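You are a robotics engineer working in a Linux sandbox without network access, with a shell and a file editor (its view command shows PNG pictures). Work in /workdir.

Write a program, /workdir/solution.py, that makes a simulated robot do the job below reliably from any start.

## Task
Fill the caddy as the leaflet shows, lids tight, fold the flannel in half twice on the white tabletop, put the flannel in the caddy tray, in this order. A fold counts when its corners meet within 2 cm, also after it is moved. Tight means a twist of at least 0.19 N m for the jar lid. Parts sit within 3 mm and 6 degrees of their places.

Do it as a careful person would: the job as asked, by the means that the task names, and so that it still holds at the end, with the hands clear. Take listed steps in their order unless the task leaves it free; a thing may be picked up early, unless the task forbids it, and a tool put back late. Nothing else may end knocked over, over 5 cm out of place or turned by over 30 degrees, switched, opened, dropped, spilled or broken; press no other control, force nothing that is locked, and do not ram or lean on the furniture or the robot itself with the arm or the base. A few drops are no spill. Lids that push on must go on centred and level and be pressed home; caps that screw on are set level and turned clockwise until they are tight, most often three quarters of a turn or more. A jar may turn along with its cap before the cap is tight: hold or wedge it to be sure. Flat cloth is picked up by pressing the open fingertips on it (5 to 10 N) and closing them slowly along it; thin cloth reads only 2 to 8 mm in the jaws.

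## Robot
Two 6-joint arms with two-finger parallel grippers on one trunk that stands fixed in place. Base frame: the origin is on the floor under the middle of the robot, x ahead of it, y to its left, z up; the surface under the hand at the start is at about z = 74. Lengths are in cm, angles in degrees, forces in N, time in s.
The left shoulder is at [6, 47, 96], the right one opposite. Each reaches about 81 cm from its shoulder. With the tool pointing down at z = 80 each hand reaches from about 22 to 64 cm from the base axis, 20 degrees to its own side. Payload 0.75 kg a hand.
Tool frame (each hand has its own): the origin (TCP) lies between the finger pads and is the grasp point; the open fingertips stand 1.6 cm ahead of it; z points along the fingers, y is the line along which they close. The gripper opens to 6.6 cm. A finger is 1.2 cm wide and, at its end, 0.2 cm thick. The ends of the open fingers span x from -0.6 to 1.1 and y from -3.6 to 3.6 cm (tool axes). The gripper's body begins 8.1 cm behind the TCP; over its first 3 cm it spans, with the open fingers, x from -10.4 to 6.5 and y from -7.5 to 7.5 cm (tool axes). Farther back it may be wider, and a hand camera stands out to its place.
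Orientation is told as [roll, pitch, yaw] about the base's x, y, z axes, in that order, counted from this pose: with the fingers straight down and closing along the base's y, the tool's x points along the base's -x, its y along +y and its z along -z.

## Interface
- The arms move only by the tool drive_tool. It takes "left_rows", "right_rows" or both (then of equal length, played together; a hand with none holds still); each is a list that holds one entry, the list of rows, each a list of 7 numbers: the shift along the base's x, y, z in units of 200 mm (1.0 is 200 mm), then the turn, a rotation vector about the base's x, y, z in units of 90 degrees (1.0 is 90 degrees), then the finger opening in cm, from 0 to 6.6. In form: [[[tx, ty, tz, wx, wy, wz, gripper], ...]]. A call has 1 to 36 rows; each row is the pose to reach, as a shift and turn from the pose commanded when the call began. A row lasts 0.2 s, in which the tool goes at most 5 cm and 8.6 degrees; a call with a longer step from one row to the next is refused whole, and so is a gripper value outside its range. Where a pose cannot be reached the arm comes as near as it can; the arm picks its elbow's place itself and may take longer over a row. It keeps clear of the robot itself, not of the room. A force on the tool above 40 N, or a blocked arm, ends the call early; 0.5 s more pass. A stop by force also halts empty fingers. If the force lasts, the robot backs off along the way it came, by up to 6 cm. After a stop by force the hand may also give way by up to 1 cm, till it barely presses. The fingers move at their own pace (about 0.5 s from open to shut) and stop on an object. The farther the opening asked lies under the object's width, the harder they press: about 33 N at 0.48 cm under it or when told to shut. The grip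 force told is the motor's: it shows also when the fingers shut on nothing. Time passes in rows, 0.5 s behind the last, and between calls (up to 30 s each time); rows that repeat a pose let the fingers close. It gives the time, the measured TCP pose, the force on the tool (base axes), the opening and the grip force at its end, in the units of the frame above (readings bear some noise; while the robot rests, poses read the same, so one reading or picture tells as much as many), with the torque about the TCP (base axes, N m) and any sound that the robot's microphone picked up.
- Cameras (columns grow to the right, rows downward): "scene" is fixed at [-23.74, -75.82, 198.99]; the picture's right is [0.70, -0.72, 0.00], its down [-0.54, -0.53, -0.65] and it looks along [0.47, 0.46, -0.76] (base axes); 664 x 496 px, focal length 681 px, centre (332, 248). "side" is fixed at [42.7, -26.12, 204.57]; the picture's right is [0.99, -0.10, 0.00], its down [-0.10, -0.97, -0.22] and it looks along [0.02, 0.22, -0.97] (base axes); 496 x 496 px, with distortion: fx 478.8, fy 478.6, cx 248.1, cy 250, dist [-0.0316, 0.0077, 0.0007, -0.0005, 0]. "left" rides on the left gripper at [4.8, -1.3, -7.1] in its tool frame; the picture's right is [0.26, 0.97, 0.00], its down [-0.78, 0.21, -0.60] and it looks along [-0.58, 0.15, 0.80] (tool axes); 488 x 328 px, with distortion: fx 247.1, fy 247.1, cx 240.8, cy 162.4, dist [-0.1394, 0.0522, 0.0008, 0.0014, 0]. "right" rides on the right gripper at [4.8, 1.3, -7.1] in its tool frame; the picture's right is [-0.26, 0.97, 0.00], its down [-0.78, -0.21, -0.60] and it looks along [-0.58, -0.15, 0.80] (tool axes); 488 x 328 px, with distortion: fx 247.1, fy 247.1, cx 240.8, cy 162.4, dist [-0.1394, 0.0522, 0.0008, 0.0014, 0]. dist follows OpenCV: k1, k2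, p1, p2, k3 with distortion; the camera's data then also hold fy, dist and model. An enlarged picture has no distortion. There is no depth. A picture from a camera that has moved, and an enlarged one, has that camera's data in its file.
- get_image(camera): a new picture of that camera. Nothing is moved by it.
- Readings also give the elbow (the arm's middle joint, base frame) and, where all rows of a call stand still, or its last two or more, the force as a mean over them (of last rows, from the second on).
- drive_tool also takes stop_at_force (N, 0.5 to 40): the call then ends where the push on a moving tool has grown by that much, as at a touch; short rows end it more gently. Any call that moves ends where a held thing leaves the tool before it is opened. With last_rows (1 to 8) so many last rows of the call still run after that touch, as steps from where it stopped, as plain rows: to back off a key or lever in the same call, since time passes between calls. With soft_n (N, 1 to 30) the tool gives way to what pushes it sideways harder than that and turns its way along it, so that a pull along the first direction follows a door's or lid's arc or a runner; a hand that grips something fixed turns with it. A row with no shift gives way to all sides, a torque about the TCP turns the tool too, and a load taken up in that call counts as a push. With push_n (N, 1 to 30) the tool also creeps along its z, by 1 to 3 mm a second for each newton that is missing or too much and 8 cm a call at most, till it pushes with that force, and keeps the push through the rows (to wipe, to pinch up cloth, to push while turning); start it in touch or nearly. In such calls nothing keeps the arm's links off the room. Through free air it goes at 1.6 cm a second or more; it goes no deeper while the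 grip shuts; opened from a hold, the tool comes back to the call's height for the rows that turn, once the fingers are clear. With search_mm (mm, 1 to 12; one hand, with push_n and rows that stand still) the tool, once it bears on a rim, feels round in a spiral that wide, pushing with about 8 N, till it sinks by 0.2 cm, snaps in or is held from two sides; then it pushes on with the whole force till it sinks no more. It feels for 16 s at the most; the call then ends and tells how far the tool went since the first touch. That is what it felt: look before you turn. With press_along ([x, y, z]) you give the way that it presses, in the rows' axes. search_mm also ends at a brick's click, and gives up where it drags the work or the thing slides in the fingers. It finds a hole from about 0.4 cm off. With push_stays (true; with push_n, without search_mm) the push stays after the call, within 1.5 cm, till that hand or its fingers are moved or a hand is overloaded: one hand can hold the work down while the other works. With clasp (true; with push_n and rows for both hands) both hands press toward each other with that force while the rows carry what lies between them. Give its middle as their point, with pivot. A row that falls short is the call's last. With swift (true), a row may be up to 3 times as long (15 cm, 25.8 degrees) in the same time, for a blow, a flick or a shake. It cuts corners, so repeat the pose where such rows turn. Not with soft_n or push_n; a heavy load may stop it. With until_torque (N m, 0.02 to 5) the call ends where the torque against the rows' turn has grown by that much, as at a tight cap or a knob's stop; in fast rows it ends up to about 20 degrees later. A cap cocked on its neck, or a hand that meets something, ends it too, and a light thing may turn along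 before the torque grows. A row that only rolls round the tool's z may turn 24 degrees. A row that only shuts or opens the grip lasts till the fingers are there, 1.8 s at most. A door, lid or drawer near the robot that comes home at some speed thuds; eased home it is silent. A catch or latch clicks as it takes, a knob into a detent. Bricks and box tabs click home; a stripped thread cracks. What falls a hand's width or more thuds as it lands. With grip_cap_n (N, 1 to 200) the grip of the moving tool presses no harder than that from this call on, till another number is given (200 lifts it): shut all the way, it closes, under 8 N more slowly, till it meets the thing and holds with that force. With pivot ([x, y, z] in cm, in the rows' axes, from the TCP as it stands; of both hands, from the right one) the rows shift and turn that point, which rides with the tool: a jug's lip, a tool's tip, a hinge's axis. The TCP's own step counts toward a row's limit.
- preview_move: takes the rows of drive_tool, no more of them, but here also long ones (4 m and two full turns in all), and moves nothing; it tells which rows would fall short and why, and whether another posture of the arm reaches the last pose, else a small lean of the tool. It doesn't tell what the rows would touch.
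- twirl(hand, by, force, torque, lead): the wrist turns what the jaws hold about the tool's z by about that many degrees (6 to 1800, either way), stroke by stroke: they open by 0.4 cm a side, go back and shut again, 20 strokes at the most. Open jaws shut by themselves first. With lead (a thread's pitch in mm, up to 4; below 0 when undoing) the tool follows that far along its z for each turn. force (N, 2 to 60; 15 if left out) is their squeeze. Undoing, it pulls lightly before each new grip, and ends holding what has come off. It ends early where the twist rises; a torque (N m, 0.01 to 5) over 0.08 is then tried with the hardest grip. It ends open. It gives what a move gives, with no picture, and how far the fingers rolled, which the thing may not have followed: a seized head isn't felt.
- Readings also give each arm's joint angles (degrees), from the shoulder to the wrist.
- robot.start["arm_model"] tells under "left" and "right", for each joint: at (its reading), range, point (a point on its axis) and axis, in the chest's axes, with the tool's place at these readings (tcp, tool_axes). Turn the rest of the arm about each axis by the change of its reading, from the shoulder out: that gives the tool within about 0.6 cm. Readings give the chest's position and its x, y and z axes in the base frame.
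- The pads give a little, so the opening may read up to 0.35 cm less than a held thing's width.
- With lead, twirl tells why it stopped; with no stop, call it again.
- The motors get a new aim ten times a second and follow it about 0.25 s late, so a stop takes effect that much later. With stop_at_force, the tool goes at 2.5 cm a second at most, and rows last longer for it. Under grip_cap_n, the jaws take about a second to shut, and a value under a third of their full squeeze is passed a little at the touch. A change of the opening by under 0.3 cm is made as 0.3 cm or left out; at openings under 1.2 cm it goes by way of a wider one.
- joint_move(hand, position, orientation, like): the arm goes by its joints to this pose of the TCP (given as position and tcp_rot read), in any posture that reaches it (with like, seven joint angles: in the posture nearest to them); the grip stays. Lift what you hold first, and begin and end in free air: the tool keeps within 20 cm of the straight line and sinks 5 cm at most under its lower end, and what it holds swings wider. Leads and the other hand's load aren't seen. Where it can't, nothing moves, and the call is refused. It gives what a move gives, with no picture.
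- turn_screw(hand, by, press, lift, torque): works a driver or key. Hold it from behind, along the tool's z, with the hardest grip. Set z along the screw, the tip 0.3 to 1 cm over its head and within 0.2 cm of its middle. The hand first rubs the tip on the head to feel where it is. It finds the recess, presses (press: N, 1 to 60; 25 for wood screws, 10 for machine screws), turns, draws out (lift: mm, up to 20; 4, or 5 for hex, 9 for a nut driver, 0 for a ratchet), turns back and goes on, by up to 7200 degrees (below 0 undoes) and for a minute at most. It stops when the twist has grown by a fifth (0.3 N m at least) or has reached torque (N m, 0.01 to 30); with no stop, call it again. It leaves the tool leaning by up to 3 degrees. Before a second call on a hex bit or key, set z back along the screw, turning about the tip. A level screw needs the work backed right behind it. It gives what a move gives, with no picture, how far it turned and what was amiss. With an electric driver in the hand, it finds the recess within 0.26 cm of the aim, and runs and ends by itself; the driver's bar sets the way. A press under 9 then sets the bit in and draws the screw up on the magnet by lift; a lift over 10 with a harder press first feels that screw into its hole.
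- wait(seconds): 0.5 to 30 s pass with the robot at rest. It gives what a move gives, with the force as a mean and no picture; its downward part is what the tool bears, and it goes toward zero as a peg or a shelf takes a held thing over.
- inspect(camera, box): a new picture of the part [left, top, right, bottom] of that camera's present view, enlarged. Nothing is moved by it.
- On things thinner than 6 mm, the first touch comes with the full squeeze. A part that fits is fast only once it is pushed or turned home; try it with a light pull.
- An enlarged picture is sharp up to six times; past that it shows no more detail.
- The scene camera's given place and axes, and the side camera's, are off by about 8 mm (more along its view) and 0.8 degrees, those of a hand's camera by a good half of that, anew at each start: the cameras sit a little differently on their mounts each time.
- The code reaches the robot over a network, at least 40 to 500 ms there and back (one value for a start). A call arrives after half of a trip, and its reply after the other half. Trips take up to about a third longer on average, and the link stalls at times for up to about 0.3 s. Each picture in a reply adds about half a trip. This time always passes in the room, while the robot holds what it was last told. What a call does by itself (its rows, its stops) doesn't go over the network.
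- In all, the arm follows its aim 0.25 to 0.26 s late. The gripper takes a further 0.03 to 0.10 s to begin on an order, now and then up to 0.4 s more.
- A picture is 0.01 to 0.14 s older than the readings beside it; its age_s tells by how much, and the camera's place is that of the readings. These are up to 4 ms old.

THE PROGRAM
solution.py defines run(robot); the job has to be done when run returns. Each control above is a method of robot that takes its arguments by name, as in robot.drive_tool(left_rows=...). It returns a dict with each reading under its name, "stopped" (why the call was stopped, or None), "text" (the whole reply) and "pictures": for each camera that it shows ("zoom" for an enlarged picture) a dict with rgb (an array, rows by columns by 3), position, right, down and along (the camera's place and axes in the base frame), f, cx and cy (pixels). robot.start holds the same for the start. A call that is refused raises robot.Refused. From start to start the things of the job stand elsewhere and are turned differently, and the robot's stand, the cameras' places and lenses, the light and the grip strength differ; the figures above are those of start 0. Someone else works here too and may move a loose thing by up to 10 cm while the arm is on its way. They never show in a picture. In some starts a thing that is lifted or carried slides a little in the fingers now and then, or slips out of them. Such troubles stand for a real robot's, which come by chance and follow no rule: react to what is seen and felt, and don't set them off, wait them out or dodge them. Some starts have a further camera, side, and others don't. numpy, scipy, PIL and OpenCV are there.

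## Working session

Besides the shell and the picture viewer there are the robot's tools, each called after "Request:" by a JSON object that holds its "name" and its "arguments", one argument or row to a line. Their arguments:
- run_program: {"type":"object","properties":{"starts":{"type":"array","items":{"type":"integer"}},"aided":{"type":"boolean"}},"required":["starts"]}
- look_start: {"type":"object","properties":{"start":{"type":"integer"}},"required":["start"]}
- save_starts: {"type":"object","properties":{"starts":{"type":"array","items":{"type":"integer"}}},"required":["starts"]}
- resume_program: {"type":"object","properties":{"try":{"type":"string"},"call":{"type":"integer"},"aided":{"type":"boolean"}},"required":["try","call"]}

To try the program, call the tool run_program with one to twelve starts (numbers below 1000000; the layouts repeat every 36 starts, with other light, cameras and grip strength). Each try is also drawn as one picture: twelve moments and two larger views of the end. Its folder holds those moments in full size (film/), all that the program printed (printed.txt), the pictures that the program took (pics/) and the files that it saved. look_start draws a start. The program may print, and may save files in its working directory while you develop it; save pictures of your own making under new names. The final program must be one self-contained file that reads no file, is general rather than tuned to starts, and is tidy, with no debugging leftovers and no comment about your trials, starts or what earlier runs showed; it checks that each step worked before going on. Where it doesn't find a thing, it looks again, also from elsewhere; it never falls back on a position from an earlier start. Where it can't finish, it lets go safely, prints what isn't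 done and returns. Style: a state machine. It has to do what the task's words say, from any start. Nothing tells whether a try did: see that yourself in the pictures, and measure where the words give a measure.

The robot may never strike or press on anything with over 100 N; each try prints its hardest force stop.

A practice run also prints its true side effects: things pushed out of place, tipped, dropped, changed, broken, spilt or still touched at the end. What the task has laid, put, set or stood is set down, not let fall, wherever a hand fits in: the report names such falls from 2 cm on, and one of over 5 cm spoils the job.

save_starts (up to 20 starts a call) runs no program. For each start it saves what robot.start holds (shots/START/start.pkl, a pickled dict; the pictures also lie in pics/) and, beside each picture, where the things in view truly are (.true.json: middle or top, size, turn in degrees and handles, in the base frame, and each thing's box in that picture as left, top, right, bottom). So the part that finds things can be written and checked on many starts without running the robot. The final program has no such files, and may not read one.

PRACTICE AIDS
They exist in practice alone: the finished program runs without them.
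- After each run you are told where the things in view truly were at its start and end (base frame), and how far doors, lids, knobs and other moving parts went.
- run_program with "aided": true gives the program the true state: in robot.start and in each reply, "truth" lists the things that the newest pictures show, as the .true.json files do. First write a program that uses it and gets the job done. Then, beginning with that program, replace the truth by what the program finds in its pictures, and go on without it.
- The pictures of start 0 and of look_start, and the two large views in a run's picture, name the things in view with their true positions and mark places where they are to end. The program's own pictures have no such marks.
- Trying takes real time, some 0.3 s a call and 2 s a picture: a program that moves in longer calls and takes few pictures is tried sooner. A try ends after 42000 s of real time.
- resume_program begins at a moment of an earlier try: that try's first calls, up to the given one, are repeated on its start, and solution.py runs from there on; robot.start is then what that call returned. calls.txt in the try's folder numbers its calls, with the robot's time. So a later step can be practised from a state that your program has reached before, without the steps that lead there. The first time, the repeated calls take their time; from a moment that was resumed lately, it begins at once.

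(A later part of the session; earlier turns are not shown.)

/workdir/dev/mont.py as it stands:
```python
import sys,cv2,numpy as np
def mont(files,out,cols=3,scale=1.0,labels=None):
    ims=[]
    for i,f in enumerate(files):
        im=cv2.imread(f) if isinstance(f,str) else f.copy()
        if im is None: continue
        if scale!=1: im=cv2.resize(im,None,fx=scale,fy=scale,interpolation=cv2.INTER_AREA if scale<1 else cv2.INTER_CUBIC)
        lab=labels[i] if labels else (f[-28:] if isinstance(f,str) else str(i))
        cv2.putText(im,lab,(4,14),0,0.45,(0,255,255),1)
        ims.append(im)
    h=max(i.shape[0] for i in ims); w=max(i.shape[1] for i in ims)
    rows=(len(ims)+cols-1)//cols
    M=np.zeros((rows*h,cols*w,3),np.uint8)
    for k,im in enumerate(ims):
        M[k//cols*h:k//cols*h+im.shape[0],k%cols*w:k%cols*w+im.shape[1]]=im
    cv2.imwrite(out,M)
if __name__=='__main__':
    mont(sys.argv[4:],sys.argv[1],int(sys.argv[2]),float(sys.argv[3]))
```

View /workdir/view/a.png

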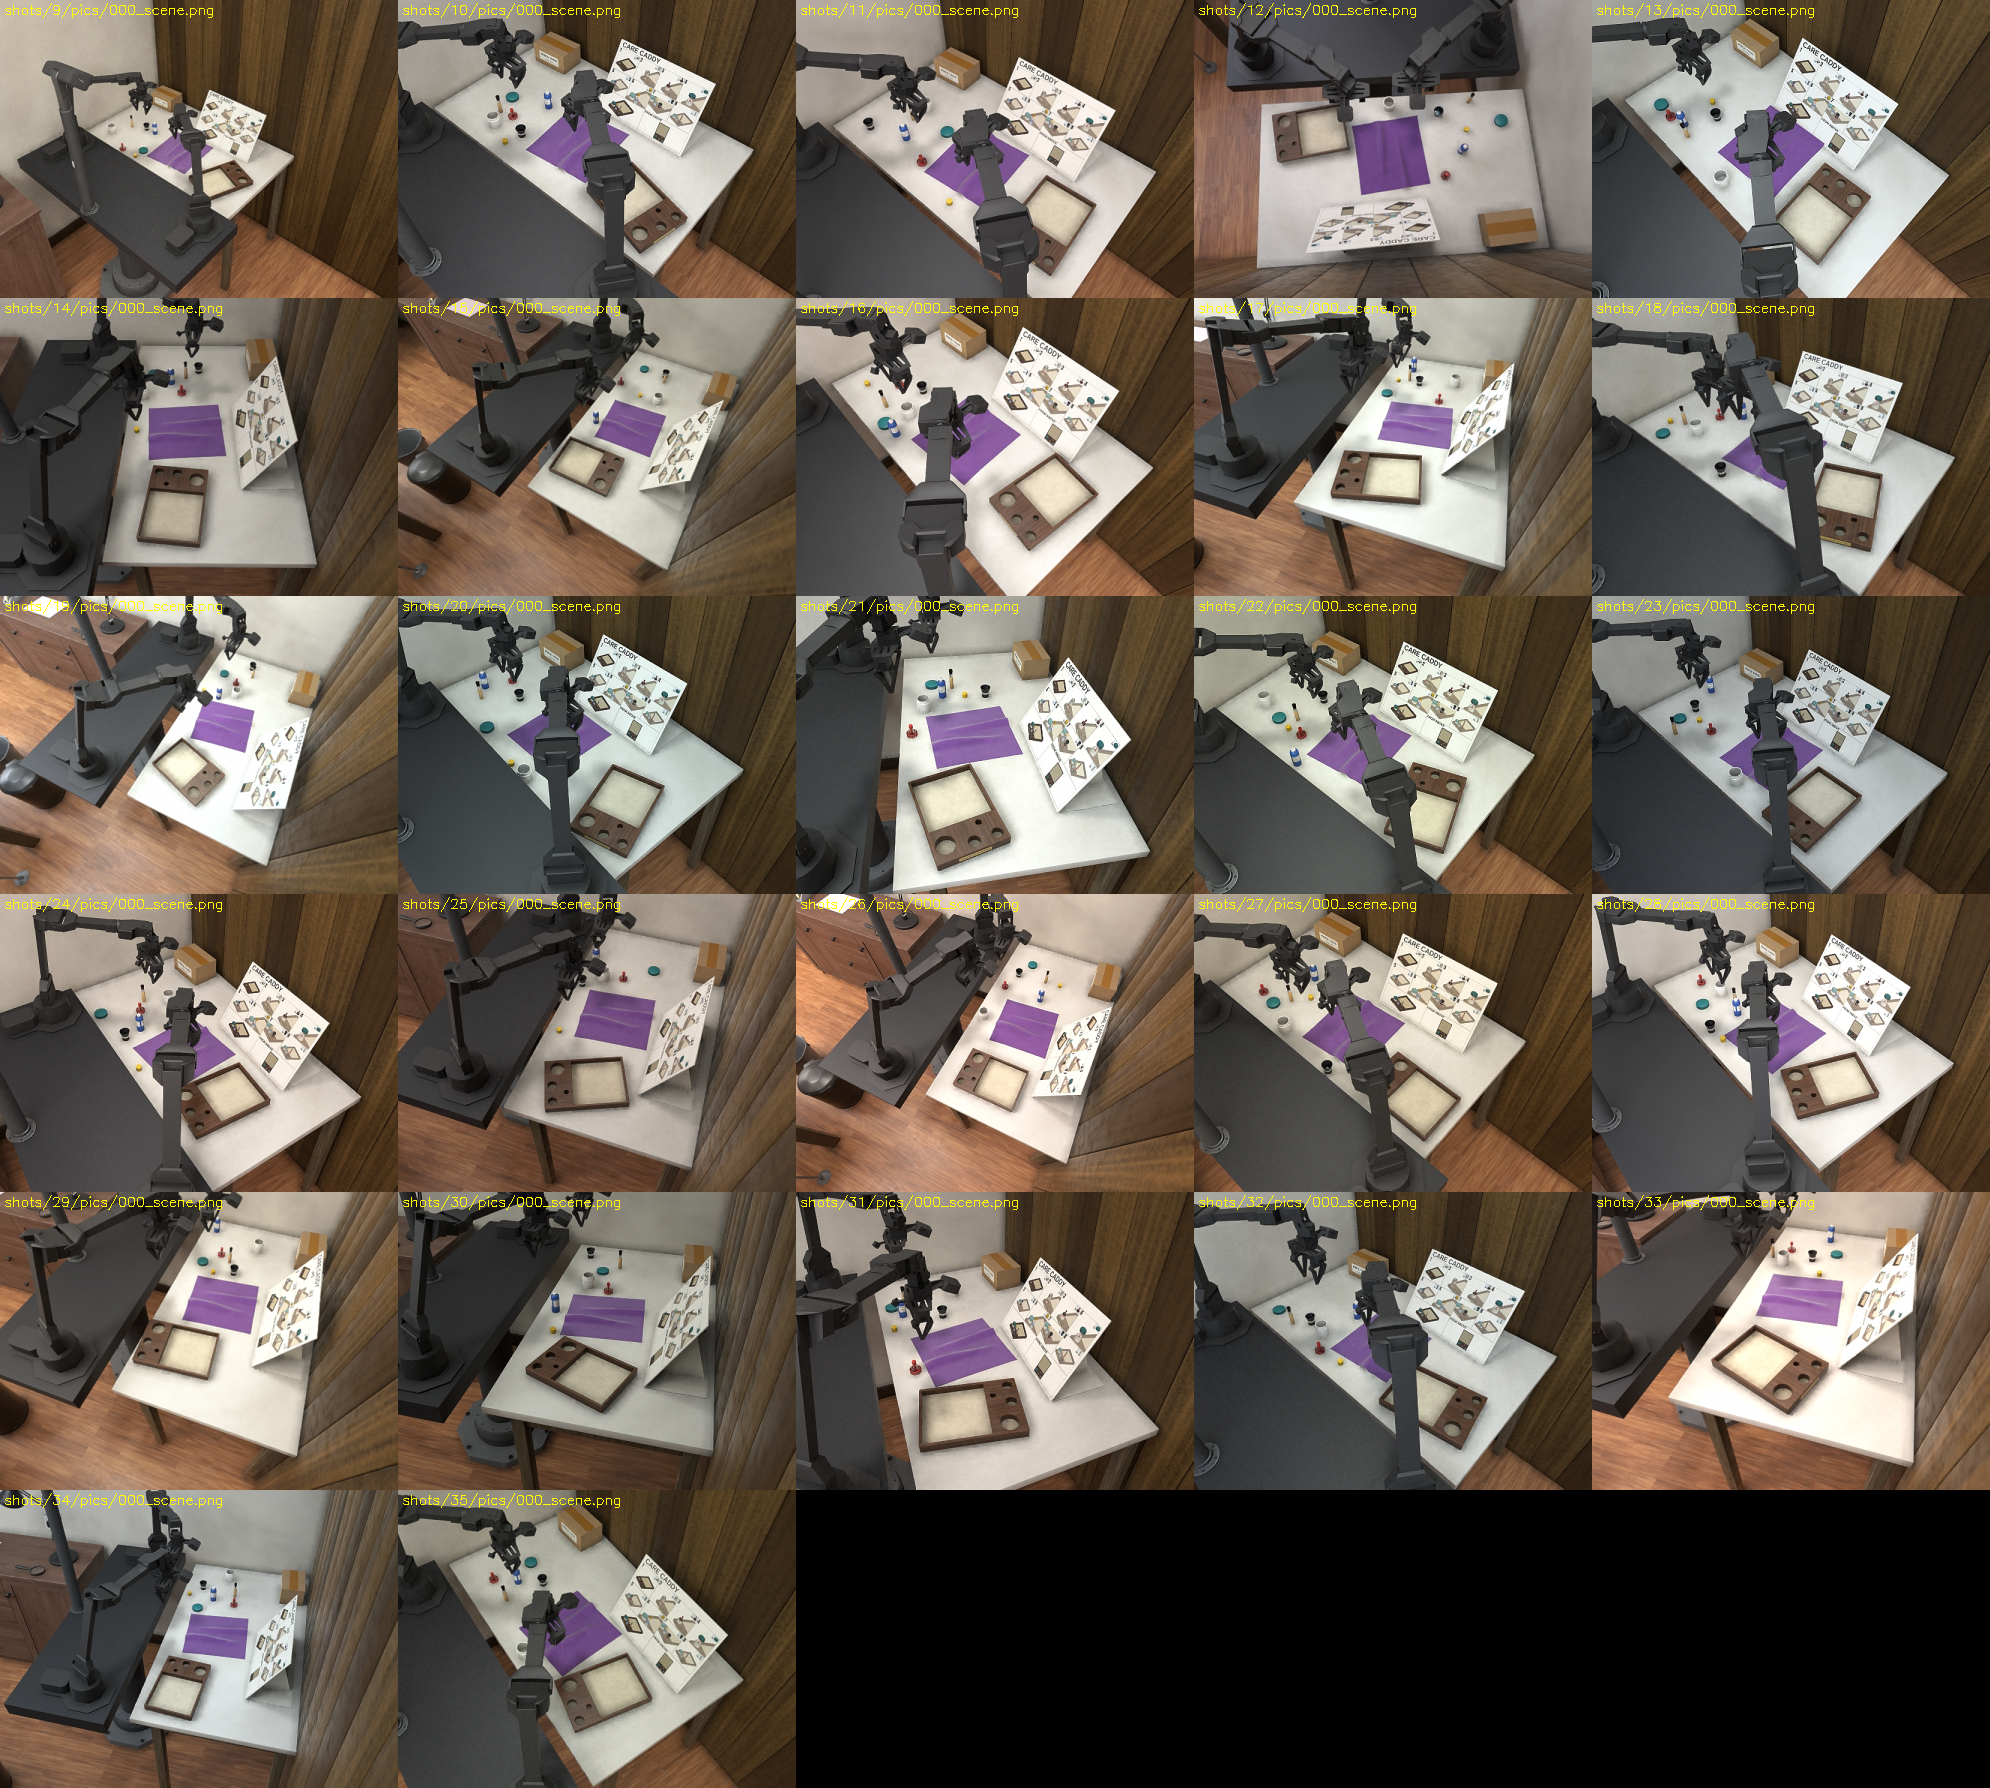

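Request:
{"name": "run_program", "arguments": {
  "starts": [0],
  "aided": true
}}

```text
start 0: the program ran to its end; ended at 4 s after 11 calls; force stops 0; side effects: none; picture: runs/003_start0/film.png
truly, at the start (base frame, cm): caddy middle [44.4, -29.0, 75.5], turned -68.0 degrees; soaking jar middle [36.8, 34.5, 76.8], turned 49.0 degrees; ring sieve middle [37.9, 56.6, 76.3], turned -4.0 degrees; silver wash bottle middle [39.3, 24.6, 78.5], turned 122.0 degrees; eye loupe middle [27.8, 15.1, 76.2], turned 4.0 degrees; ring brush middle [43.7, 37.4, 78.5], turned -106.0 degrees; jar lid middle [26.2, 40.6, 74.7], turned 100.0 degrees; bottle cap middle [53.2, 44.6, 75.0], turned -69.0 degrees; flannel middle [48.2, 4.5, 74.2], its own corners [[31.9, 17.2, 74.1], [34.9, -11.2, 74.3], [64.5, -8.3, 74.1], [61.6, 20.2, 74.1]], 96% lying open; white tabletop top [56.2, 7.5, 74.0], turned -90.0 degrees; caddy tray top [48.7, -27.3, 74.8], turned -68.0 degrees; leaflet middle [75.6, -12.2, 87.3], turned -93.0 degrees
truly, at the end (base frame, cm): caddy middle [44.4, -29.0, 75.5], turned -68.0 degrees; soaking jar middle [36.8, 34.5, 76.8], turned 49.0 degrees; ring sieve middle [37.9, 56.6, 76.3], turned -4.0 degrees; silver wash bottle middle [39.3, 24.6, 78.5], turned 122.0 degrees; eye loupe middle [27.8, 15.1, 76.2], turned 4.0 degrees; ring brush middle [43.7, 37.4, 78.5], turned -106.0 degrees; jar lid middle [26.2, 40.6, 74.7], turned 100.0 degrees; bottle cap middle [53.2, 44.6, 75.0], turned -69.0 degrees; flannel middle [48.2, 4.5, 74.2], its own corners [[31.9, 17.2, 74.1], [34.9, -11.2, 74.3], [64.5, -8.3, 74.1], [61.6, 20.2, 74.1]], 96% lying open; white tabletop top [56.2, 7.5, 74.0], turned -90.0 degrees; caddy tray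 top [48.7, -27.3, 74.8], turned -68.0 degrees
m here)', 'right hand would fall short': 'row 3, 4, 5, 6, 7, 8, 9, 10, 11, 12, 13 (row 3: the arm is stretched; short by 3.9 cm and 0.0 degrees; no clear posture reaches the last pose from here)', 'truth': [{'name': 'caddy', 'centre': [44.4, -29.0, 75.5], 'size': [20.4, 29.6, 3.0], 'yaw': -68.0, 'tilt': 0, 'foot_top_z': [74.0, 77.0]}, {'name': 'soaking jar', 'centre': [36.8, 34.5, 76.8], 'size': [5.2, 5.2, 5.6], 'yaw': 49.0, 'tilt': 0, 'foot_top_z': [74.0, 79.6]}, {'name': 'ring sieve', 'centre': [37.9, 56.6, 76.3], 'size': [3.7, 3.9, 4.7], 'yaw': -4.0, 'tilt': 0, 'foot_top_z': [74.0, 78.7]}, {'name': 'silver wash bottle', 'centre': [39.3, 24.6, 78.5], 'size': [3.2, 3.2, 9.0], 'yaw': 122.0, 'tilt': 0, 'foot_top_z': [74.0, 83.0]}, {'name': 'eye loupe', 'centre': [27.8, 15.1, 76.2], 'size': [4.1, 4.1, 4.4], 'yaw': 4.0, 'tilt': 0, 'foot_top_z': [74.0, 78.4]}, {'name': 'ring brush', 'centre': [43.7, 37.4, 78.5], 'size': [1.6, 1.6, 9.1], 'yaw': -106.0, 'tilt': 0, 'foot_top_z': [74.0, 83.1]}, {'name': 'jar lid', 'centre': [26.2, 40.6, 74.7], 'size': [5.6, 5.7, 1.5], 'yaw': 100.0, 'tilt': 0, 'foot_top_z': [74.0, 75.5]}, {'name': 'bottle cap', 'centre': [53.2, 44.6, 75.0], 'size': [2.2, 2.2, 1.9], 'yaw': -69.0, 'tilt': 0, 'foot_top_z': [74.0, 75.9]}, {'name': 'flannel', 'centre': [48.2, 4.5, 74.2], 'corners': [[64.5, -8.3, 74.1], [61.6, 20.2, 74.1], [31.9, 17.2, 74.1], [34.9, -11.2, 74.3]], 'top_z': 75.8, 'own_corners': [[31.9, 17.2, 74.1], [34.9, -11.2, 74.3], [64.5, -8.3, 74.1], [61.6, 20.2, 74.1]], 'lies_open': 0.96}, {'name': 'white tabletop', 'top': [56.2, 7.5, 74.0], 'size': [113.0, 66.0], 'yaw': -90.0}, {'name': 'caddy tray', 'top': [48.7, -27.3, 74.8], 'size': [18.4, 18.4], 'yaw': -68.0}], 'pictures': {}}
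t: 4.2
left_position: [34.81, 22.99, 106.15]
left_tcp_rot: [0.5, 0.8, -0.2]
left_contact_force: [-0.6, 0.4, -0.4]
left_mean force: [-1.05, 0.83, -0.5]
left_moment: [0.05, -0.07, 0.02]
left_grip_width: 6.59
left_grasp_force: 0.0
left_joint angles: [39.7, 3.6, 0.0, 85.3, 0.1, 92.0, 39.5]
left_elbow: [11.99, 41.97, 125.61]
right_position: [34.49, -7.11, 102.54]
right_tcp_rot: [-0.5, 0.2, 0.3]
right_contact_force: [-6.7, -8.4, -3.4]
right_mean force: [-6.32, -9.13, -4.53]
right_moment: [0.29, -0.08, 0.0]
right_grip_width: 6.59
right_grasp_force: 0.1
right_joint angles: [54.5, 28.0, 0.0, 56.7, -0.1, 95.9, 54.2]
right_elbow: [17.2, -31.3, 119.72]
chest position: [-0.01, -0.01, 95.98]
chest axes: [[1.0, 0.0, 0.0], [0.0, 1.0, 0.0], [0.0, 0.0, 1.0]] dict_keys([])
```

```bash
cd /workdir; ls -R runs/003_start0 | head -70; cut -c1-900 runs/003_start0/printed.txt | head -90; cat runs/003_start0/calls.txt
```

```text
runs/003_start0:
calls.txt
film
film.png
pics
printed.txt
solution.py

runs/003_start0/film:
00_0s.png
01_0s.png
02_0s.png
03_0s.png
04_0s.png
05_0s.png
06_4s.png
07_4s.png
08_4s.png
09_4s.png
10_4s.png
11_4s.png

runs/003_start0/pics:
000_left.json
000_left.png
000_right.json
000_right.png
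000_scene.json
000_scene.png
000_side.json
000_side.png
001_zoom.json
001_zoom.png
002_zoom.json
002_zoom.png
003_zoom.json
003_zoom.png
004_zoom.json
004_zoom.png
005_zoom.json
005_zoom.png
006_zoom.json
006_zoom.png
007_zoom.json
007_zoom.png
009_right.json
009_right.png
['Refused', 'start']
2.31 times; it has an f, cx and cy of its own
{'position': array([-23.74, -75.82, 198.99]), 'right': array([ 0.6979, -0.7162,  0.    ]), 'down': array([-0.5421, -0.5282, -0.6535]), 'along': array([ 0.4681,  0.4561, -0.7569]), 'f': 1571.9, 'cx': 71.3, 'cy': 387.6, 'age_s': 0.086, 'rgb': (496, 664, 3)}
{'position': array([-23.74, -75.82, 198.99]), 'right': array([ 0.6979, -0.7162,  0.    ]), 'down': array([-0.5421, -0.5282, -0.6535]), 'along': array([ 0.4681,  0.4561, -0.7569]), 'f': 3379.6, 'cx': -54.9, 'cy': 734.1, 'age_s': 0.053, 'rgb': (496, 664, 3)}
{'position': array([-23.74, -75.82, 198.99]), 'right': array([ 0.6979, -0.7162,  0.    ]), 'down': array([-0.5421, -0.5282, -0.6535]), 'along': array([ 0.4681,  0.4561, -0.7569]), 'f': 3379.6, 'cx': -426.9, 'cy': 585.3, 'age_s': 0.076, 'rgb': (496, 664, 3)}
{'position': array([-23.74, -75.82, 198.99]), 'right': array([ 0.6979, -0.7162,  0.    ]), 'down': array([-0.5421, -0.5282, -0.6535]), 'along': array([ 0.4681,  0.4561, -0.7569]), 'f': 3379.6, 'cx': -5.3, 'cy': 486.1, 'age_s': 0.043, 'rgb': (496, 664, 3)}
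{'position': array([-23.74, -75.82, 198.99]), 'right': array([ 0.6979, -0.7162,  0.    ]), 'down': array([-0.5421, -0.5282, -0.6535]), 'along': array([ 0.4681,  0.4561, -0.7569]), 'f': 3379.6, 'cx': -352.5, 'cy': 287.7, 'age_s': 0.056, 'rgb': (496, 664, 3)}
{'position': array([-23.74, -75.82, 198.99]), 'right': array([ 0.6979, -0.7162,  0.    ]), 'down': array([-0.5421, -0.5282, -0.6535]), 'along': array([ 0.4681,  0.4561, -0.7569]), 'f': 2414.0, 'cx': 852.8, 'cy': 400.3, 'age_s': 0.089, 'rgb': (496, 664, 3)}
{'position': array([-23.74, -75.82, 198.99]), 'right': array([ 0.6979, -0.7162,  0.    ]), 'down': array([-0.5421, -0.5282, -0.6535]), 'along': array([ 0.4681,  0.4561, -0.7569]), 'f': 2180.4, 'cx': 98.4, 'cy': -38.4, 'age_s': 0.046, 'rgb': (496, 664, 3)}
t: 3.0
left_position: [34.81, 22.99, 106.15]
left_tcp_rot: [0.5, 0.8, -0.2]
left_contact_force: [-1.1, 1.5, -0.3]
left_moment: [-0.02, -0.06, -0.03]
left_grip_width: 6.59
left_grasp_force: 0.1
left_joint angles: [39.7, 3.6, 0.0, 85.3, 0.1, 92.0, 39.5]
left_elbow: [11.99, 41.97, 125.61]
right_position: [34.49, -7.12, 102.53]
right_tcp_rot: [-0.5, 0.2, 0.3]
right_contact_force: [-7.2, -10.3, -4.4]
right_moment: [0.3, -0.12, 0.0]
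right_grip_width: 6.59
right_grasp_force: 0.1
right_joint angles: [54.5, 27.9, 0.0, 56.7, -0.1, 95.8, 54.2]
right_elbow: [17.2, -31.3, 119.72]
right joints allow a turn about the tool's z of: [120.0, -230.0]
chest position: [-0.01, -0.01, 95.98]
chest axes: [[1.0, 0.0, 0.0], [0.0, 1.0, 0.0], [0.0, 0.0, 1.0]] dict_keys([]) dict_keys(['stopped', 'text', 't', 'left_position', 'left_tcp_rot', 'left_contact_force', 'left_moment', 'left_grip_width', 'left_grasp_force', 'left_joint angles', 'left_elbow', 'right_position', 'right_tcp_rot', 'right_contact_force', 'right_moment', 'right_grip_width', 'right_grasp_force', 'right_joint angles', 'right_elbow', "right joints allow a turn about the tool's z of", 'chest position', 'chest axes', 'truth', 'pictures'])
taken dict_keys(['stopped', 'text', 'taken', 'truth', 'pictures'])
{'stopped': None, 'text': 'right hand would fall short: row 3, 4, 5, 6, 7, 8, 9, 10, 11, 12, 13 (row 3: the arm is stretched; short by 3.9 cm and 0.0 degrees; no clear posture reaches the last pose from here)', 'right hand would fall short': 'row 3, 4, 5, 6, 7, 8, 9, 10, 11, 12, 13 (row 3: the arm is stretched; short by 3.9 cm and 0.0 degrees; no clear posture reaches the last pose from here)', 'truth': [{'name': 'caddy', 'centre': [44.4, -29.0, 75.5], 'size': [20.4, 29.6, 3.0], 'yaw': -68.0, 'tilt': 0, 'foot_top_z': [74.0, 77.0]}, {'name': 'soaking jar', 'centre': [36.8, 34.5, 76.8], 'size': [5.2, 5.2, 5.6], 'yaw': 49.0, 'tilt': 0, 'foot_top_z': [74.0, 79.6]}, {'name': 'ring sieve', 'centre': [37.9, 56.6, 76.3], 'size': [3.7, 3.9, 4.7], 'yaw': -4.0, 'tilt': 0, 'foot_top_z': [74.0, 78.7]}, {'name': 'silver wash bottle', 'centre': [39.3, 24.6, 78.5], 'size': [3.2, 3.2, 9.0], 'yaw': 122.0,
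t: 4.2
left_position: [34.81, 22.99, 106.15]
left_tcp_rot: [0.5, 0.8, -0.2]
left_contact_force: [-0.6, 0.4, -0.4]
left_mean force: [-1.05, 0.83, -0.5]
left_moment: [0.05, -0.07, 0.02]
left_grip_width: 6.59
left_grasp_force: 0.0
left_joint angles: [39.7, 3.6, 0.0, 85.3, 0.1, 92.0, 39.5]
left_elbow: [11.99, 41.97, 125.61]
right_position: [34.49, -7.11, 102.54]
right_tcp_rot: [-0.5, 0.2, 0.3]
right_contact_force: [-6.7, -8.4, -3.4]
right_mean force: [-6.32, -9.13, -4.53]
right_moment: [0.29, -0.08, 0.0]
right_grip_width: 6.59
right_grasp_force: 0.1
right_joint angles: [54.5, 28.0, 0.0, 56.7, -0.1, 95.9, 54.2]
right_elbow: [17.2, -31.3, 119.72]
chest position: [-0.01, -0.01, 95.98]
chest axes: [[1.0, 0.0, 0.0], [0.0, 1.0, 0.0], [0.0, 0.0, 1.0]] dict_keys([])
1 0.1 s inspect
2 0.1 s inspect
3 0.2 s inspect
4 0.3 s inspect
5 0.4 s inspect
6 0.5 s inspect
7 0.6 s inspect
8 3.0 s drive_tool
9 3.1 s get_image
10 3.2 s preview_move
11 4.2 s wait
```

```bash
cd /workdir; python3 dev/mont.py view/a.png 2 1.4 runs/003_start0/pics/00{2,3,4,5}_zoom.png;  python3 dev/mont.py view/b.png 2 1.4 runs/003_start0/pics/00{6,7}_zoom.png
```

```text
(no output)
```

View /workdir/view/a.png

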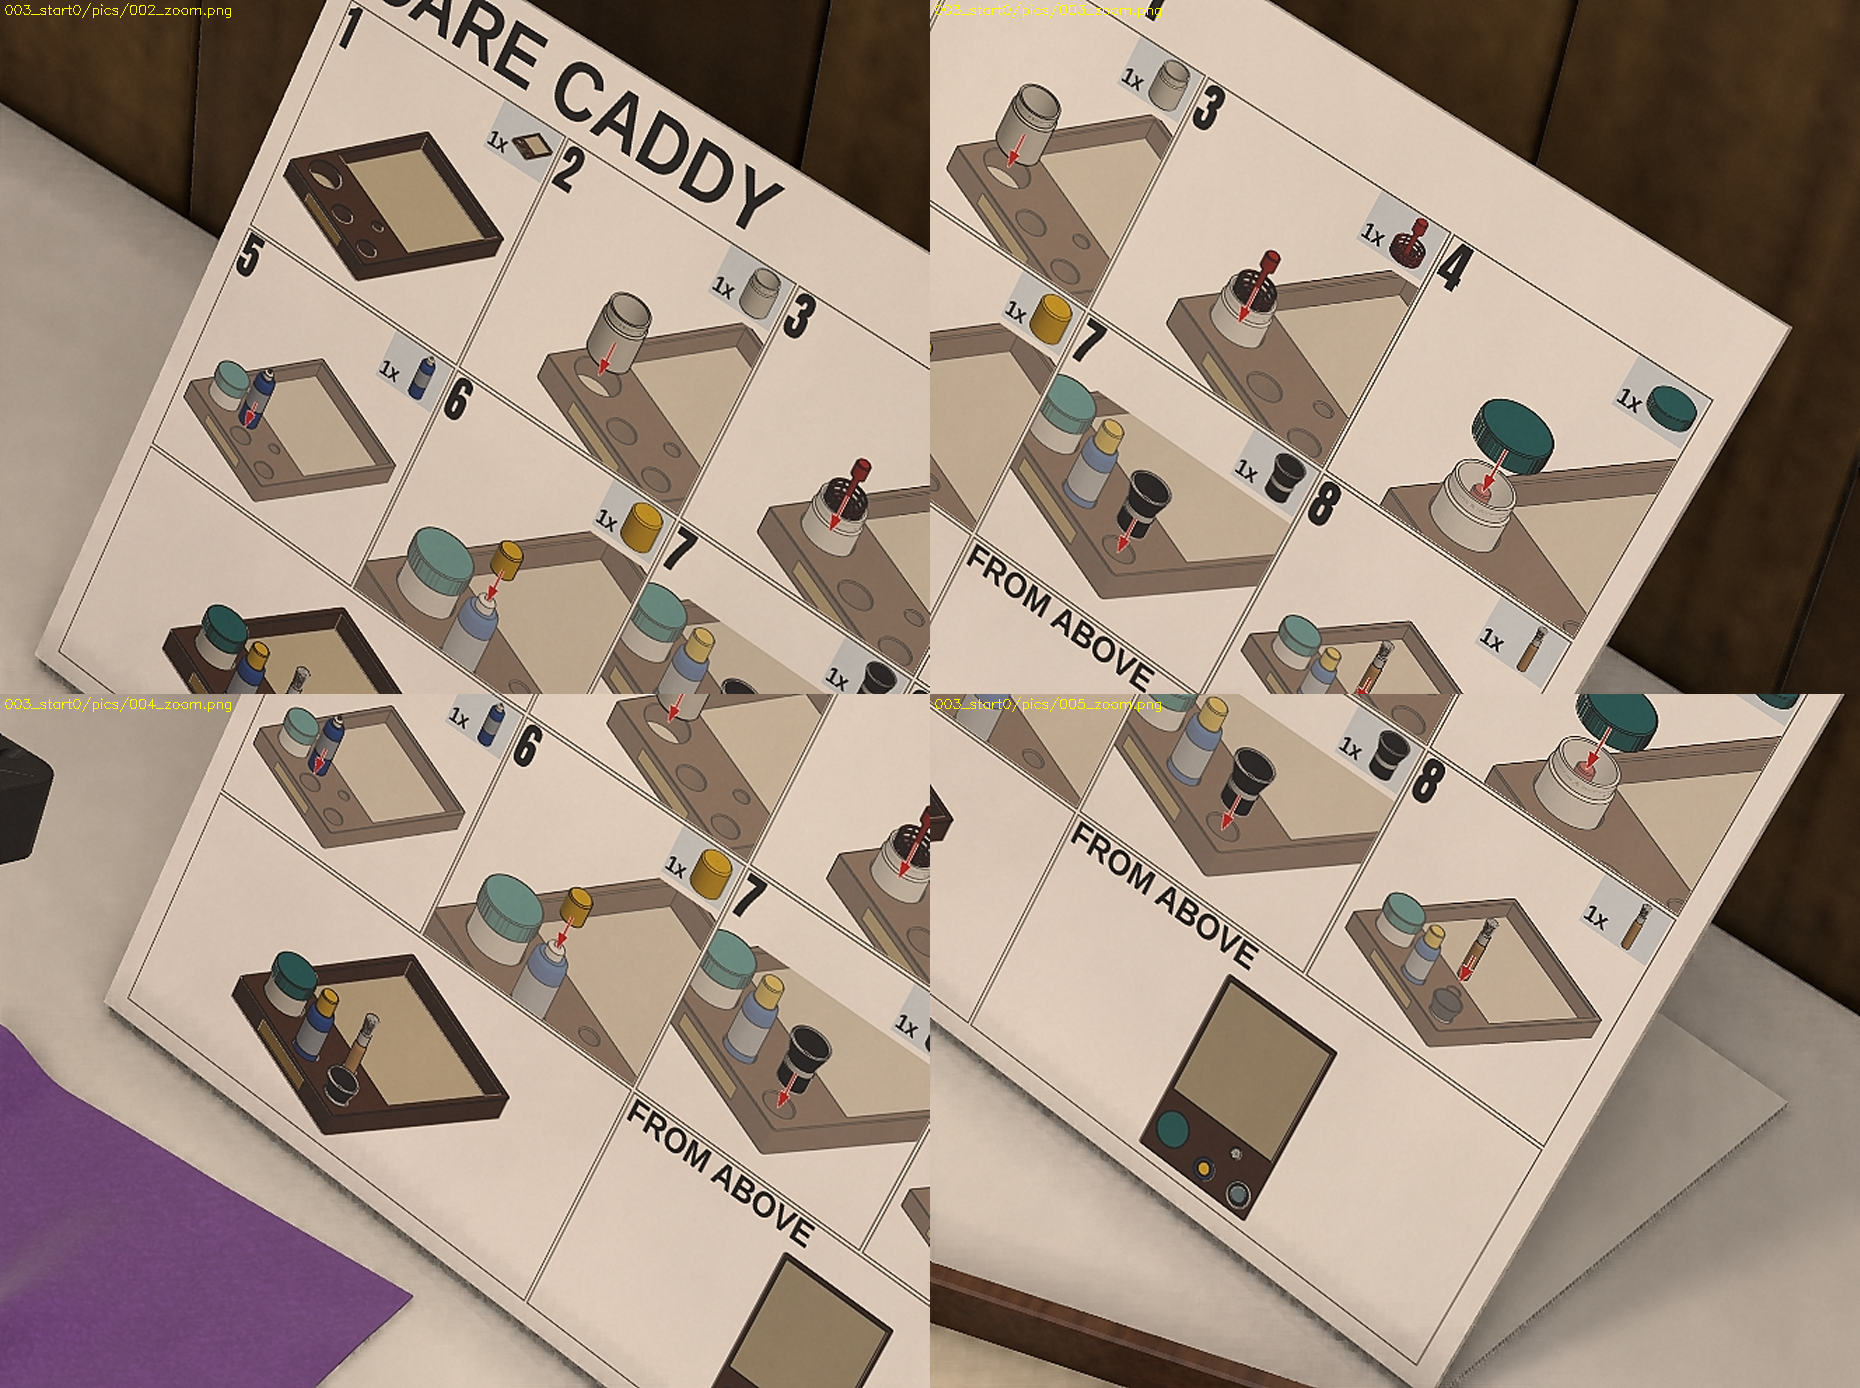

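View /workdir/view/b.png

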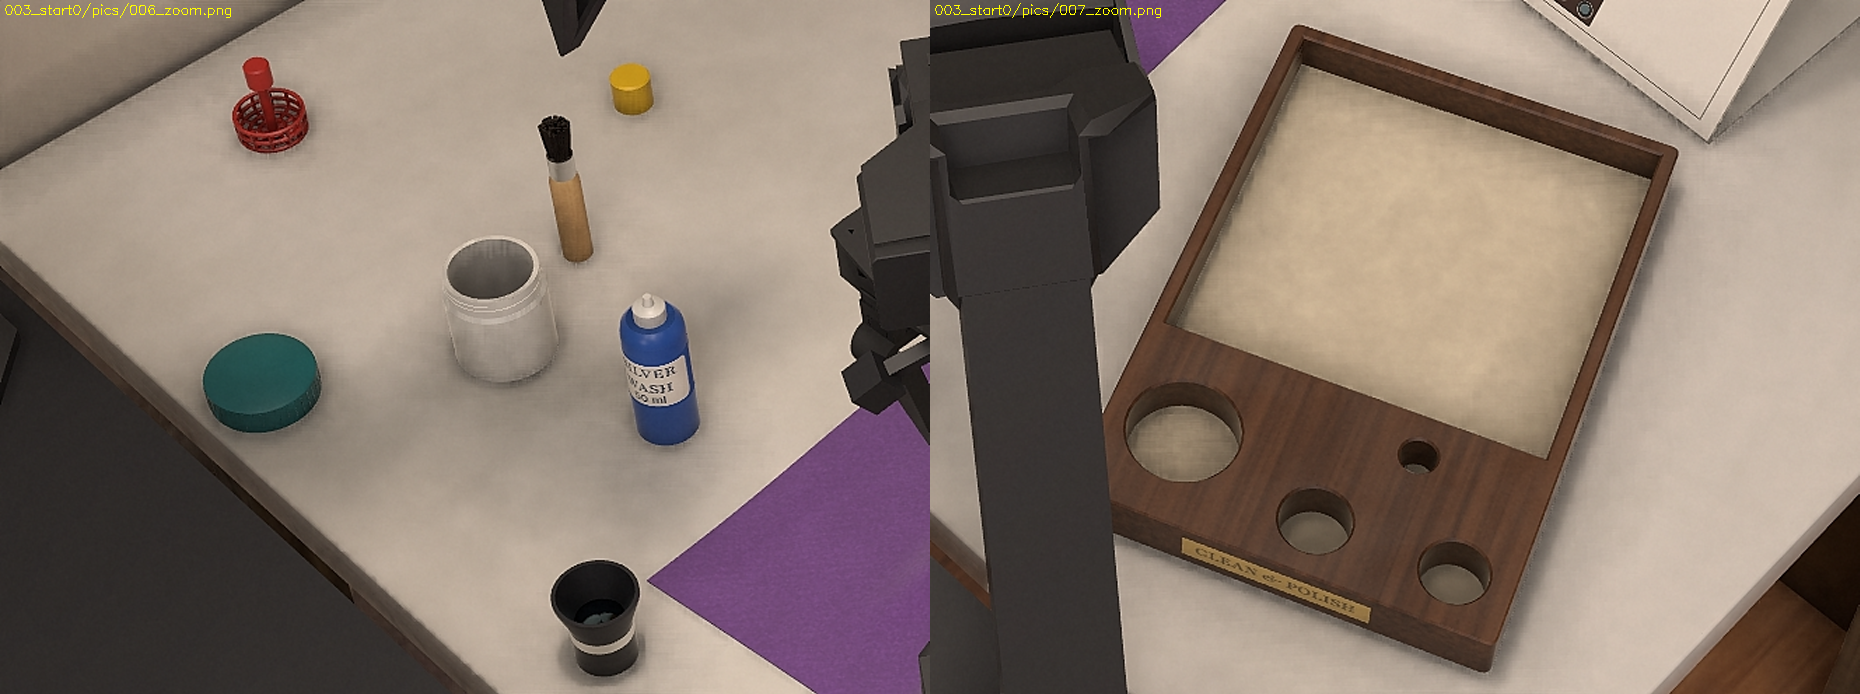

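```bash
cd /workdir; cat > dev/common.py <<'E'
import json,glob,pickle,numpy as np,cv2
def truth(s):
    T={}
    for f in glob.glob(f'/workdir/shots/{s}/pics/*.true.json'):
        for t in json.load(open(f))['things']: T[t['name']]=t
    return T
def start(s): return pickle.load(open(f'/workdir/shots/{s}/start.pkl','rb'))
E
python3 - <<'E'
import sys; sys.path.insert(0,'dev')
from common import *
import collections
sz=collections.defaultdict(set)
for s in range(36):
    T=truth(s); S=start(s)
    for n,t in T.items(): sz[n].add(tuple(t.get('size',())))
    tt=T['white tabletop']; p=S['pictures']
    c=np.array(T['flannel']['own_corners'])
    print(s,tt['top'],tt['yaw'],'sc',p['scene']['position'].round(),round(p['scene']['f']),'dist' in p['scene'],'side',p['side']['position'].round(),'L',np.round(S['left_position']),'R',np.round(S['right_position']),'fl',np.linalg.norm(c[0]-c[1]).round(1),np.linalg.norm(c[2]-c[1]).round(1), round(np.degrees(np.arctan2(*(c[2]-c[1])[1::-1]))),p['left']['f'],S['chest position'][2])
for n in sz: print(n,sz[n])
E
```

```text
0 [56.2, 7.5, 74.0] -90.0 sc [-24. -76. 199.] 681 False side [ 43. -26. 205.] L [ 35.  23. 106.] R [34. -7. 99.] fl 28.6 29.7 6 247.1 95.98
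1 [56.2, 7.5, 74.0] -90.0 sc [-23. -69. 203.] 680 False side [ 39. -19. 206.] L [ 36.  21. 106.] R [ 34.  -9. 101.] fl 28.6 29.7 6 247.1 96.01
2 [56.2, 7.5, 74.0] -90.0 sc [ 65. -82. 164.] 543 False side [ -8. -75. 206.] L [ 37.  20. 103.] R [ 28.  -6. 108.] fl 28.7 29.6 5 247.1 96.0
3 [56.2, 7.5, 74.0] -90.0 sc [  4. -46. 183.] 529 False side [ 54.  31. 205.] L [ 42.  27. 101.] R [ 33. -11. 104.] fl 28.5 29.6 1 247.1 96.0
4 [56.2, 7.5, 74.0] -90.0 sc [ -89. -143.  225.] 681 False side [ 53.  15. 209.] L [ 32.  16. 106.] R [ 32. -15. 102.] fl 28.6 29.7 6 247.1 96.01
5 [51.2, 12.5, 74.0] -90.0 sc [ -16. -101.  231.] 681 False side [  1.  14. 198.] L [ 42.  26. 102.] R [ 33. -12.  99.] fl 28.6 29.7 6 247.1 96.0
6 [56.2, 7.5, 74.0] -90.0 sc [-22. -60. 201.] 678 False side [ 65.  52. 196.] L [ 35.  23. 105.] R [ 28.  -7. 105.] fl 28.6 29.7 4 247.1 96.01
7 [56.2, 7.5, 74.0] -90.0 sc [ 52. -81. 213.] 659 False side [ -21. -176.  230.] L [ 31.  17. 106.] R [ 34.  -9. 102.] fl 28.5 29.6 3 247.1 95.98
8 [56.2, 7.5, 74.0] -90.0 sc [ 73. -88. 152.] 424 False side [ 16.  -9. 200.] L [ 36.  25. 102.] R [ 35.  -6. 102.] fl 28.6 29.7 6 247.1 96.0
9 [56.2, 7.5, 74.0] -90.0 sc [ -89. -129.  229.] 681 False side [ 63.  34. 203.] L [ 31.  16. 107.] R [ 33. -12. 100.] fl 28.6 29.7 6 247.1 95.99
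10 [56.2, 7.5, 74.0] -90.0 sc [-30. -71. 192.] 681 False side [ 70.  37. 202.] L [ 31.  18. 109.] R [ 32. -14. 105.] fl 28.6 29.7 6 247.1 96.01
11 [56.2, 7.5, 74.0] -90.0 sc [ -5. -51. 177.] 552 False side [ 74.  -6. 205.] L [36. 22. 99.] R [ 33. -11. 101.] fl 28.6 29.7 6 247.1 96.0
12 [56.2, 7.5, 74.0] -90.0 sc [ 76.   3. 205.] 534 False side [ 18. -65. 177.] L [ 32.  14. 102.] R [ 34.  -9. 100.] fl 28.6 29.7 6 247.1 96.01
13 [56.2, 7.5, 74.0] -90.0 sc [ 10. -45. 184.] 546 False side [ 60.   3. 206.] L [43. 33. 98.] R [ 34.  -9. 103.] fl 28.8 28.8 4 247.1 96.01
14 [51.2, 12.5, 74.0] -90.0 sc [ 49. -97. 191.] 659 False side [  4. -82. 134.] L [45. 33. 98.] R [ 28.  -7. 104.] fl 28.4 29.6 5 247.1 96.0
15 [56.2, 7.5, 74.0] -90.0 sc [ 74. -70. 174.] 401 False side [ -2.  30. 231.] L [ 37.  20. 102.] R [ 33. -12. 101.] fl 28.6 29.7 6 247.1 96.01
16 [56.2, 7.5, 74.0] -90.0 sc [ 10. -56. 172.] 536 False side [ 64.  35. 201.] L [ 33.  13. 106.] R [ 33. -11.  99.] fl 28.6 29.7 6 247.1 96.0
17 [56.2, 7.5, 74.0] -90.0 sc [ 71. -89. 149.] 455 False side [ 10.  18. 196.] L [39. 15. 96.] R [ 32. -15. 101.] fl 28.5 29.8 7 247.1 96.01
18 [56.2, 7.5, 74.0] -90.0 sc [-19. -63. 158.] 553 False side [ 70.   3. 207.] L [ 33.  12. 100.] R [ 27.  -9. 108.] fl 28.7 29.2 5 247.1 95.99
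19 [56.2, 7.5, 74.0] -90.0 sc [ 66. -66. 178.] 384 False side [ -3. -74. 205.] L [ 40.  30. 101.] R [34. -9. 99.] fl 28.6 29.7 9 247.1 95.99
20 [51.2, 7.5, 74.0] -90.0 sc [-17. -86. 189.] 681 False side [ 69.  -8. 203.] L [ 32.  16. 107.] R [ 33. -12. 101.] fl 28.6 29.7 3 247.1 95.99
21 [56.2, 7.5, 74.0] -90.0 sc [ 39. -88. 154.] 565 False side [ -1.  27. 231.] L [ 37.  19. 103.] R [ 26. -12. 109.] fl 28.6 29.7 6 247.1 96.01
22 [51.2, 12.5, 74.0] -90.0 sc [-24. -66. 197.] 681 False side [ 72.  16. 203.] L [38. 25. 99.] R [ 28.  -6. 104.] fl 28.6 29.6 7 247.1 96.0
23 [56.2, 7.5, 74.0] -90.0 sc [-25. -80. 187.] 670 False side [ 71. -24. 201.] L [ 33.  26. 106.] R [ 34.  -8. 100.] fl 28.6 29.7 6 247.1 96.0
24 [51.2, 12.5, 74.0] -90.0 sc [-11. -89. 190.] 681 False side [ 73.  12. 205.] L [ 41.  29. 100.] R [35. -5. 96.] fl 28.6 29.7 6 247.1 96.01
25 [51.2, 7.5, 74.0] -90.0 sc [  69. -103.  193.] 644 False side [  9.   5. 205.] L [ 33.  13. 104.] R [ 32. -16. 105.] fl 28.6 29.7 6 247.1 95.99
26 [56.2, 7.5, 74.0] -90.0 sc [ 67. -66. 180.] 401 False side [ 14.  -7. 201.] L [ 31.  17. 105.] R [ 28.  -7. 108.] fl 28.5 29.7 4 247.1 96.0
27 [51.2, 7.5, 74.0] -90.0 sc [-23. -74. 204.] 681 False side [ 71.   3. 205.] L [ 26.  12. 108.] R [ 27.  -9. 107.] fl 28.6 29.7 6 247.1 96.0
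28 [56.2, 7.5, 74.0] -90.0 sc [-19. -89. 190.] 681 False side [ 59. -18. 206.] L [ 32.  15. 105.] R [35. -7. 98.] fl 28.6 29.7 7 247.1 96.03
29 [56.2, 7.5, 74.0] -90.0 sc [ 65. -78. 168.] 455 False side [-14. -85. 191.] L [ 36.  20. 101.] R [ 28.  -8. 104.] fl 28.6 29.7 6 247.1 95.99
30 [56.2, 7.5, 74.0] -90.0 sc [  75. -123.  164.] 681 False side [-11. -11. 231.] L [ 35.  22. 105.] R [ 28.  -6. 104.] fl 28.6 29.7 6 247.1 96.0
31 [56.2, 7.5, 74.0] -90.0 sc [ 26. -87. 153.] 562 False side [ -73. -154.  219.] L [ 32.  14. 104.] R [ 33. -11.  98.] fl 28.6 29.7 6 247.1 96.02
32 [56.2, 7.5, 74.0] -90.0 sc [-14. -61. 159.] 508 False side [ 70. -18. 202.] L [ 31.  18. 107.] R [34. -8. 98.] fl 28.6 29.7 6 247.1 95.99
33 [56.2, 7.5, 74.0] -90.0 sc [ 71. -90. 148.] 521 False side [ -1. -10. 229.] L [ 38.  18. 100.] R [ 34.  -9. 100.] fl 28.5 29.6 5 247.1 96.0
34 [56.2, 7.5, 74.0] -90.0 sc [  73. -138.  214.] 681 False side [-13.  11. 230.] L [ 26.  13. 108.] R [ 28.  -7. 105.] fl 28.6 29.7 5 247.1 96.01
35 [56.2, 7.5, 74.0] -90.0 sc [  6. -74. 208.] 681 False side [ 67.  11. 205.] L [ 36.  22. 104.] R [34. -8. 98.] fl 28.6 29.7 6 247.1 96.0
caddy {(20.4, 29.6, 3.0)}
soaking jar {(5.2, 5.2, 5.6)}
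ring sieve {(3.7, 3.9, 4.7)}
silver wash bottle {(3.2, 3.2, 9.0)}
eye loupe {(4.1, 4.1, 4.4)}
ring brush {(1.6, 1.6, 9.1)}
jar lid {(5.6, 5.7, 1.5)}
bottle cap {(2.2, 2.2, 1.9)}
flannel {()}
white tabletop {(113.0, 66.0)}
caddy tray {(18.4, 18.4)}
leaflet {(42.0, 19.3, 26.5)}
supply carton {(18.0, 12.0, 10.0)}
```

Request:
{"name": "save_starts", "arguments": {
  "starts": [36,37,38,39,1000,1001,1002,1003,1004,1005,500000,500001,500002,500003,900010,900011]
}}

```text
shots/36: start.pkl, pics/000_scene.true.json, pics/000_right.true.json, pics/000_left.true.json, pics/000_side.true.json
shots/37: start.pkl, pics/000_scene.true.json, pics/000_right.true.json, pics/000_left.true.json, pics/000_side.true.json
shots/38: start.pkl, pics/000_scene.true.json, pics/000_right.true.json, pics/000_left.true.json, pics/000_side.true.json
shots/39: start.pkl, pics/000_scene.true.json, pics/000_right.true.json, pics/000_left.true.json, pics/000_side.true.json
shots/1000: start.pkl, pics/000_scene.true.json, pics/000_right.true.json, pics/000_left.true.json, pics/000_side.true.json
shots/1001: start.pkl, pics/000_scene.true.json, pics/000_right.true.json, pics/000_left.true.json, pics/000_side.true.json
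shots/1002: start.pkl, pics/000_scene.true.json, pics/000_right.true.json, pics/000_left.true.json, pics/000_side.true.json
shots/1003: start.pkl, pics/000_scene.true.json, pics/000_right.true.json, pics/000_left.true.json, pics/000_side.true.json
shots/1004: start.pkl, pics/000_scene.true.json, pics/000_right.true.json, pics/000_left.true.json, pics/000_side.true.json
shots/1005: start.pkl, pics/000_scene.true.json, pics/000_right.true.json, pics/000_left.true.json, pics/000_side.true.json
shots/500000: start.pkl, pics/000_scene.true.json, pics/000_right.true.json, pics/000_left.true.json, pics/000_side.true.json
shots/500001: start.pkl, pics/000_scene.true.json, pics/000_right.true.json, pics/000_left.true.json, pics/000_side.true.json
shots/500002: start.pkl, pics/000_scene.true.json, pics/000_right.true.json, pics/000_left.true.json, pics/000_side.true.json
shots/500003: start.pkl, pics/000_scene.true.json, pics/000_right.true.json, pics/000_left.true.json, pics/000_side.true.json
shots/900010: start.pkl, pics/000_scene.true.json, pics/000_right.true.json, pics/000_left.true.json, pics/000_side.true.json
shots/900011: start.pkl, pics/000_scene.true.json, pics/000_right.true.json, pics/000_left.true.json, pics/000_side.true.json
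```

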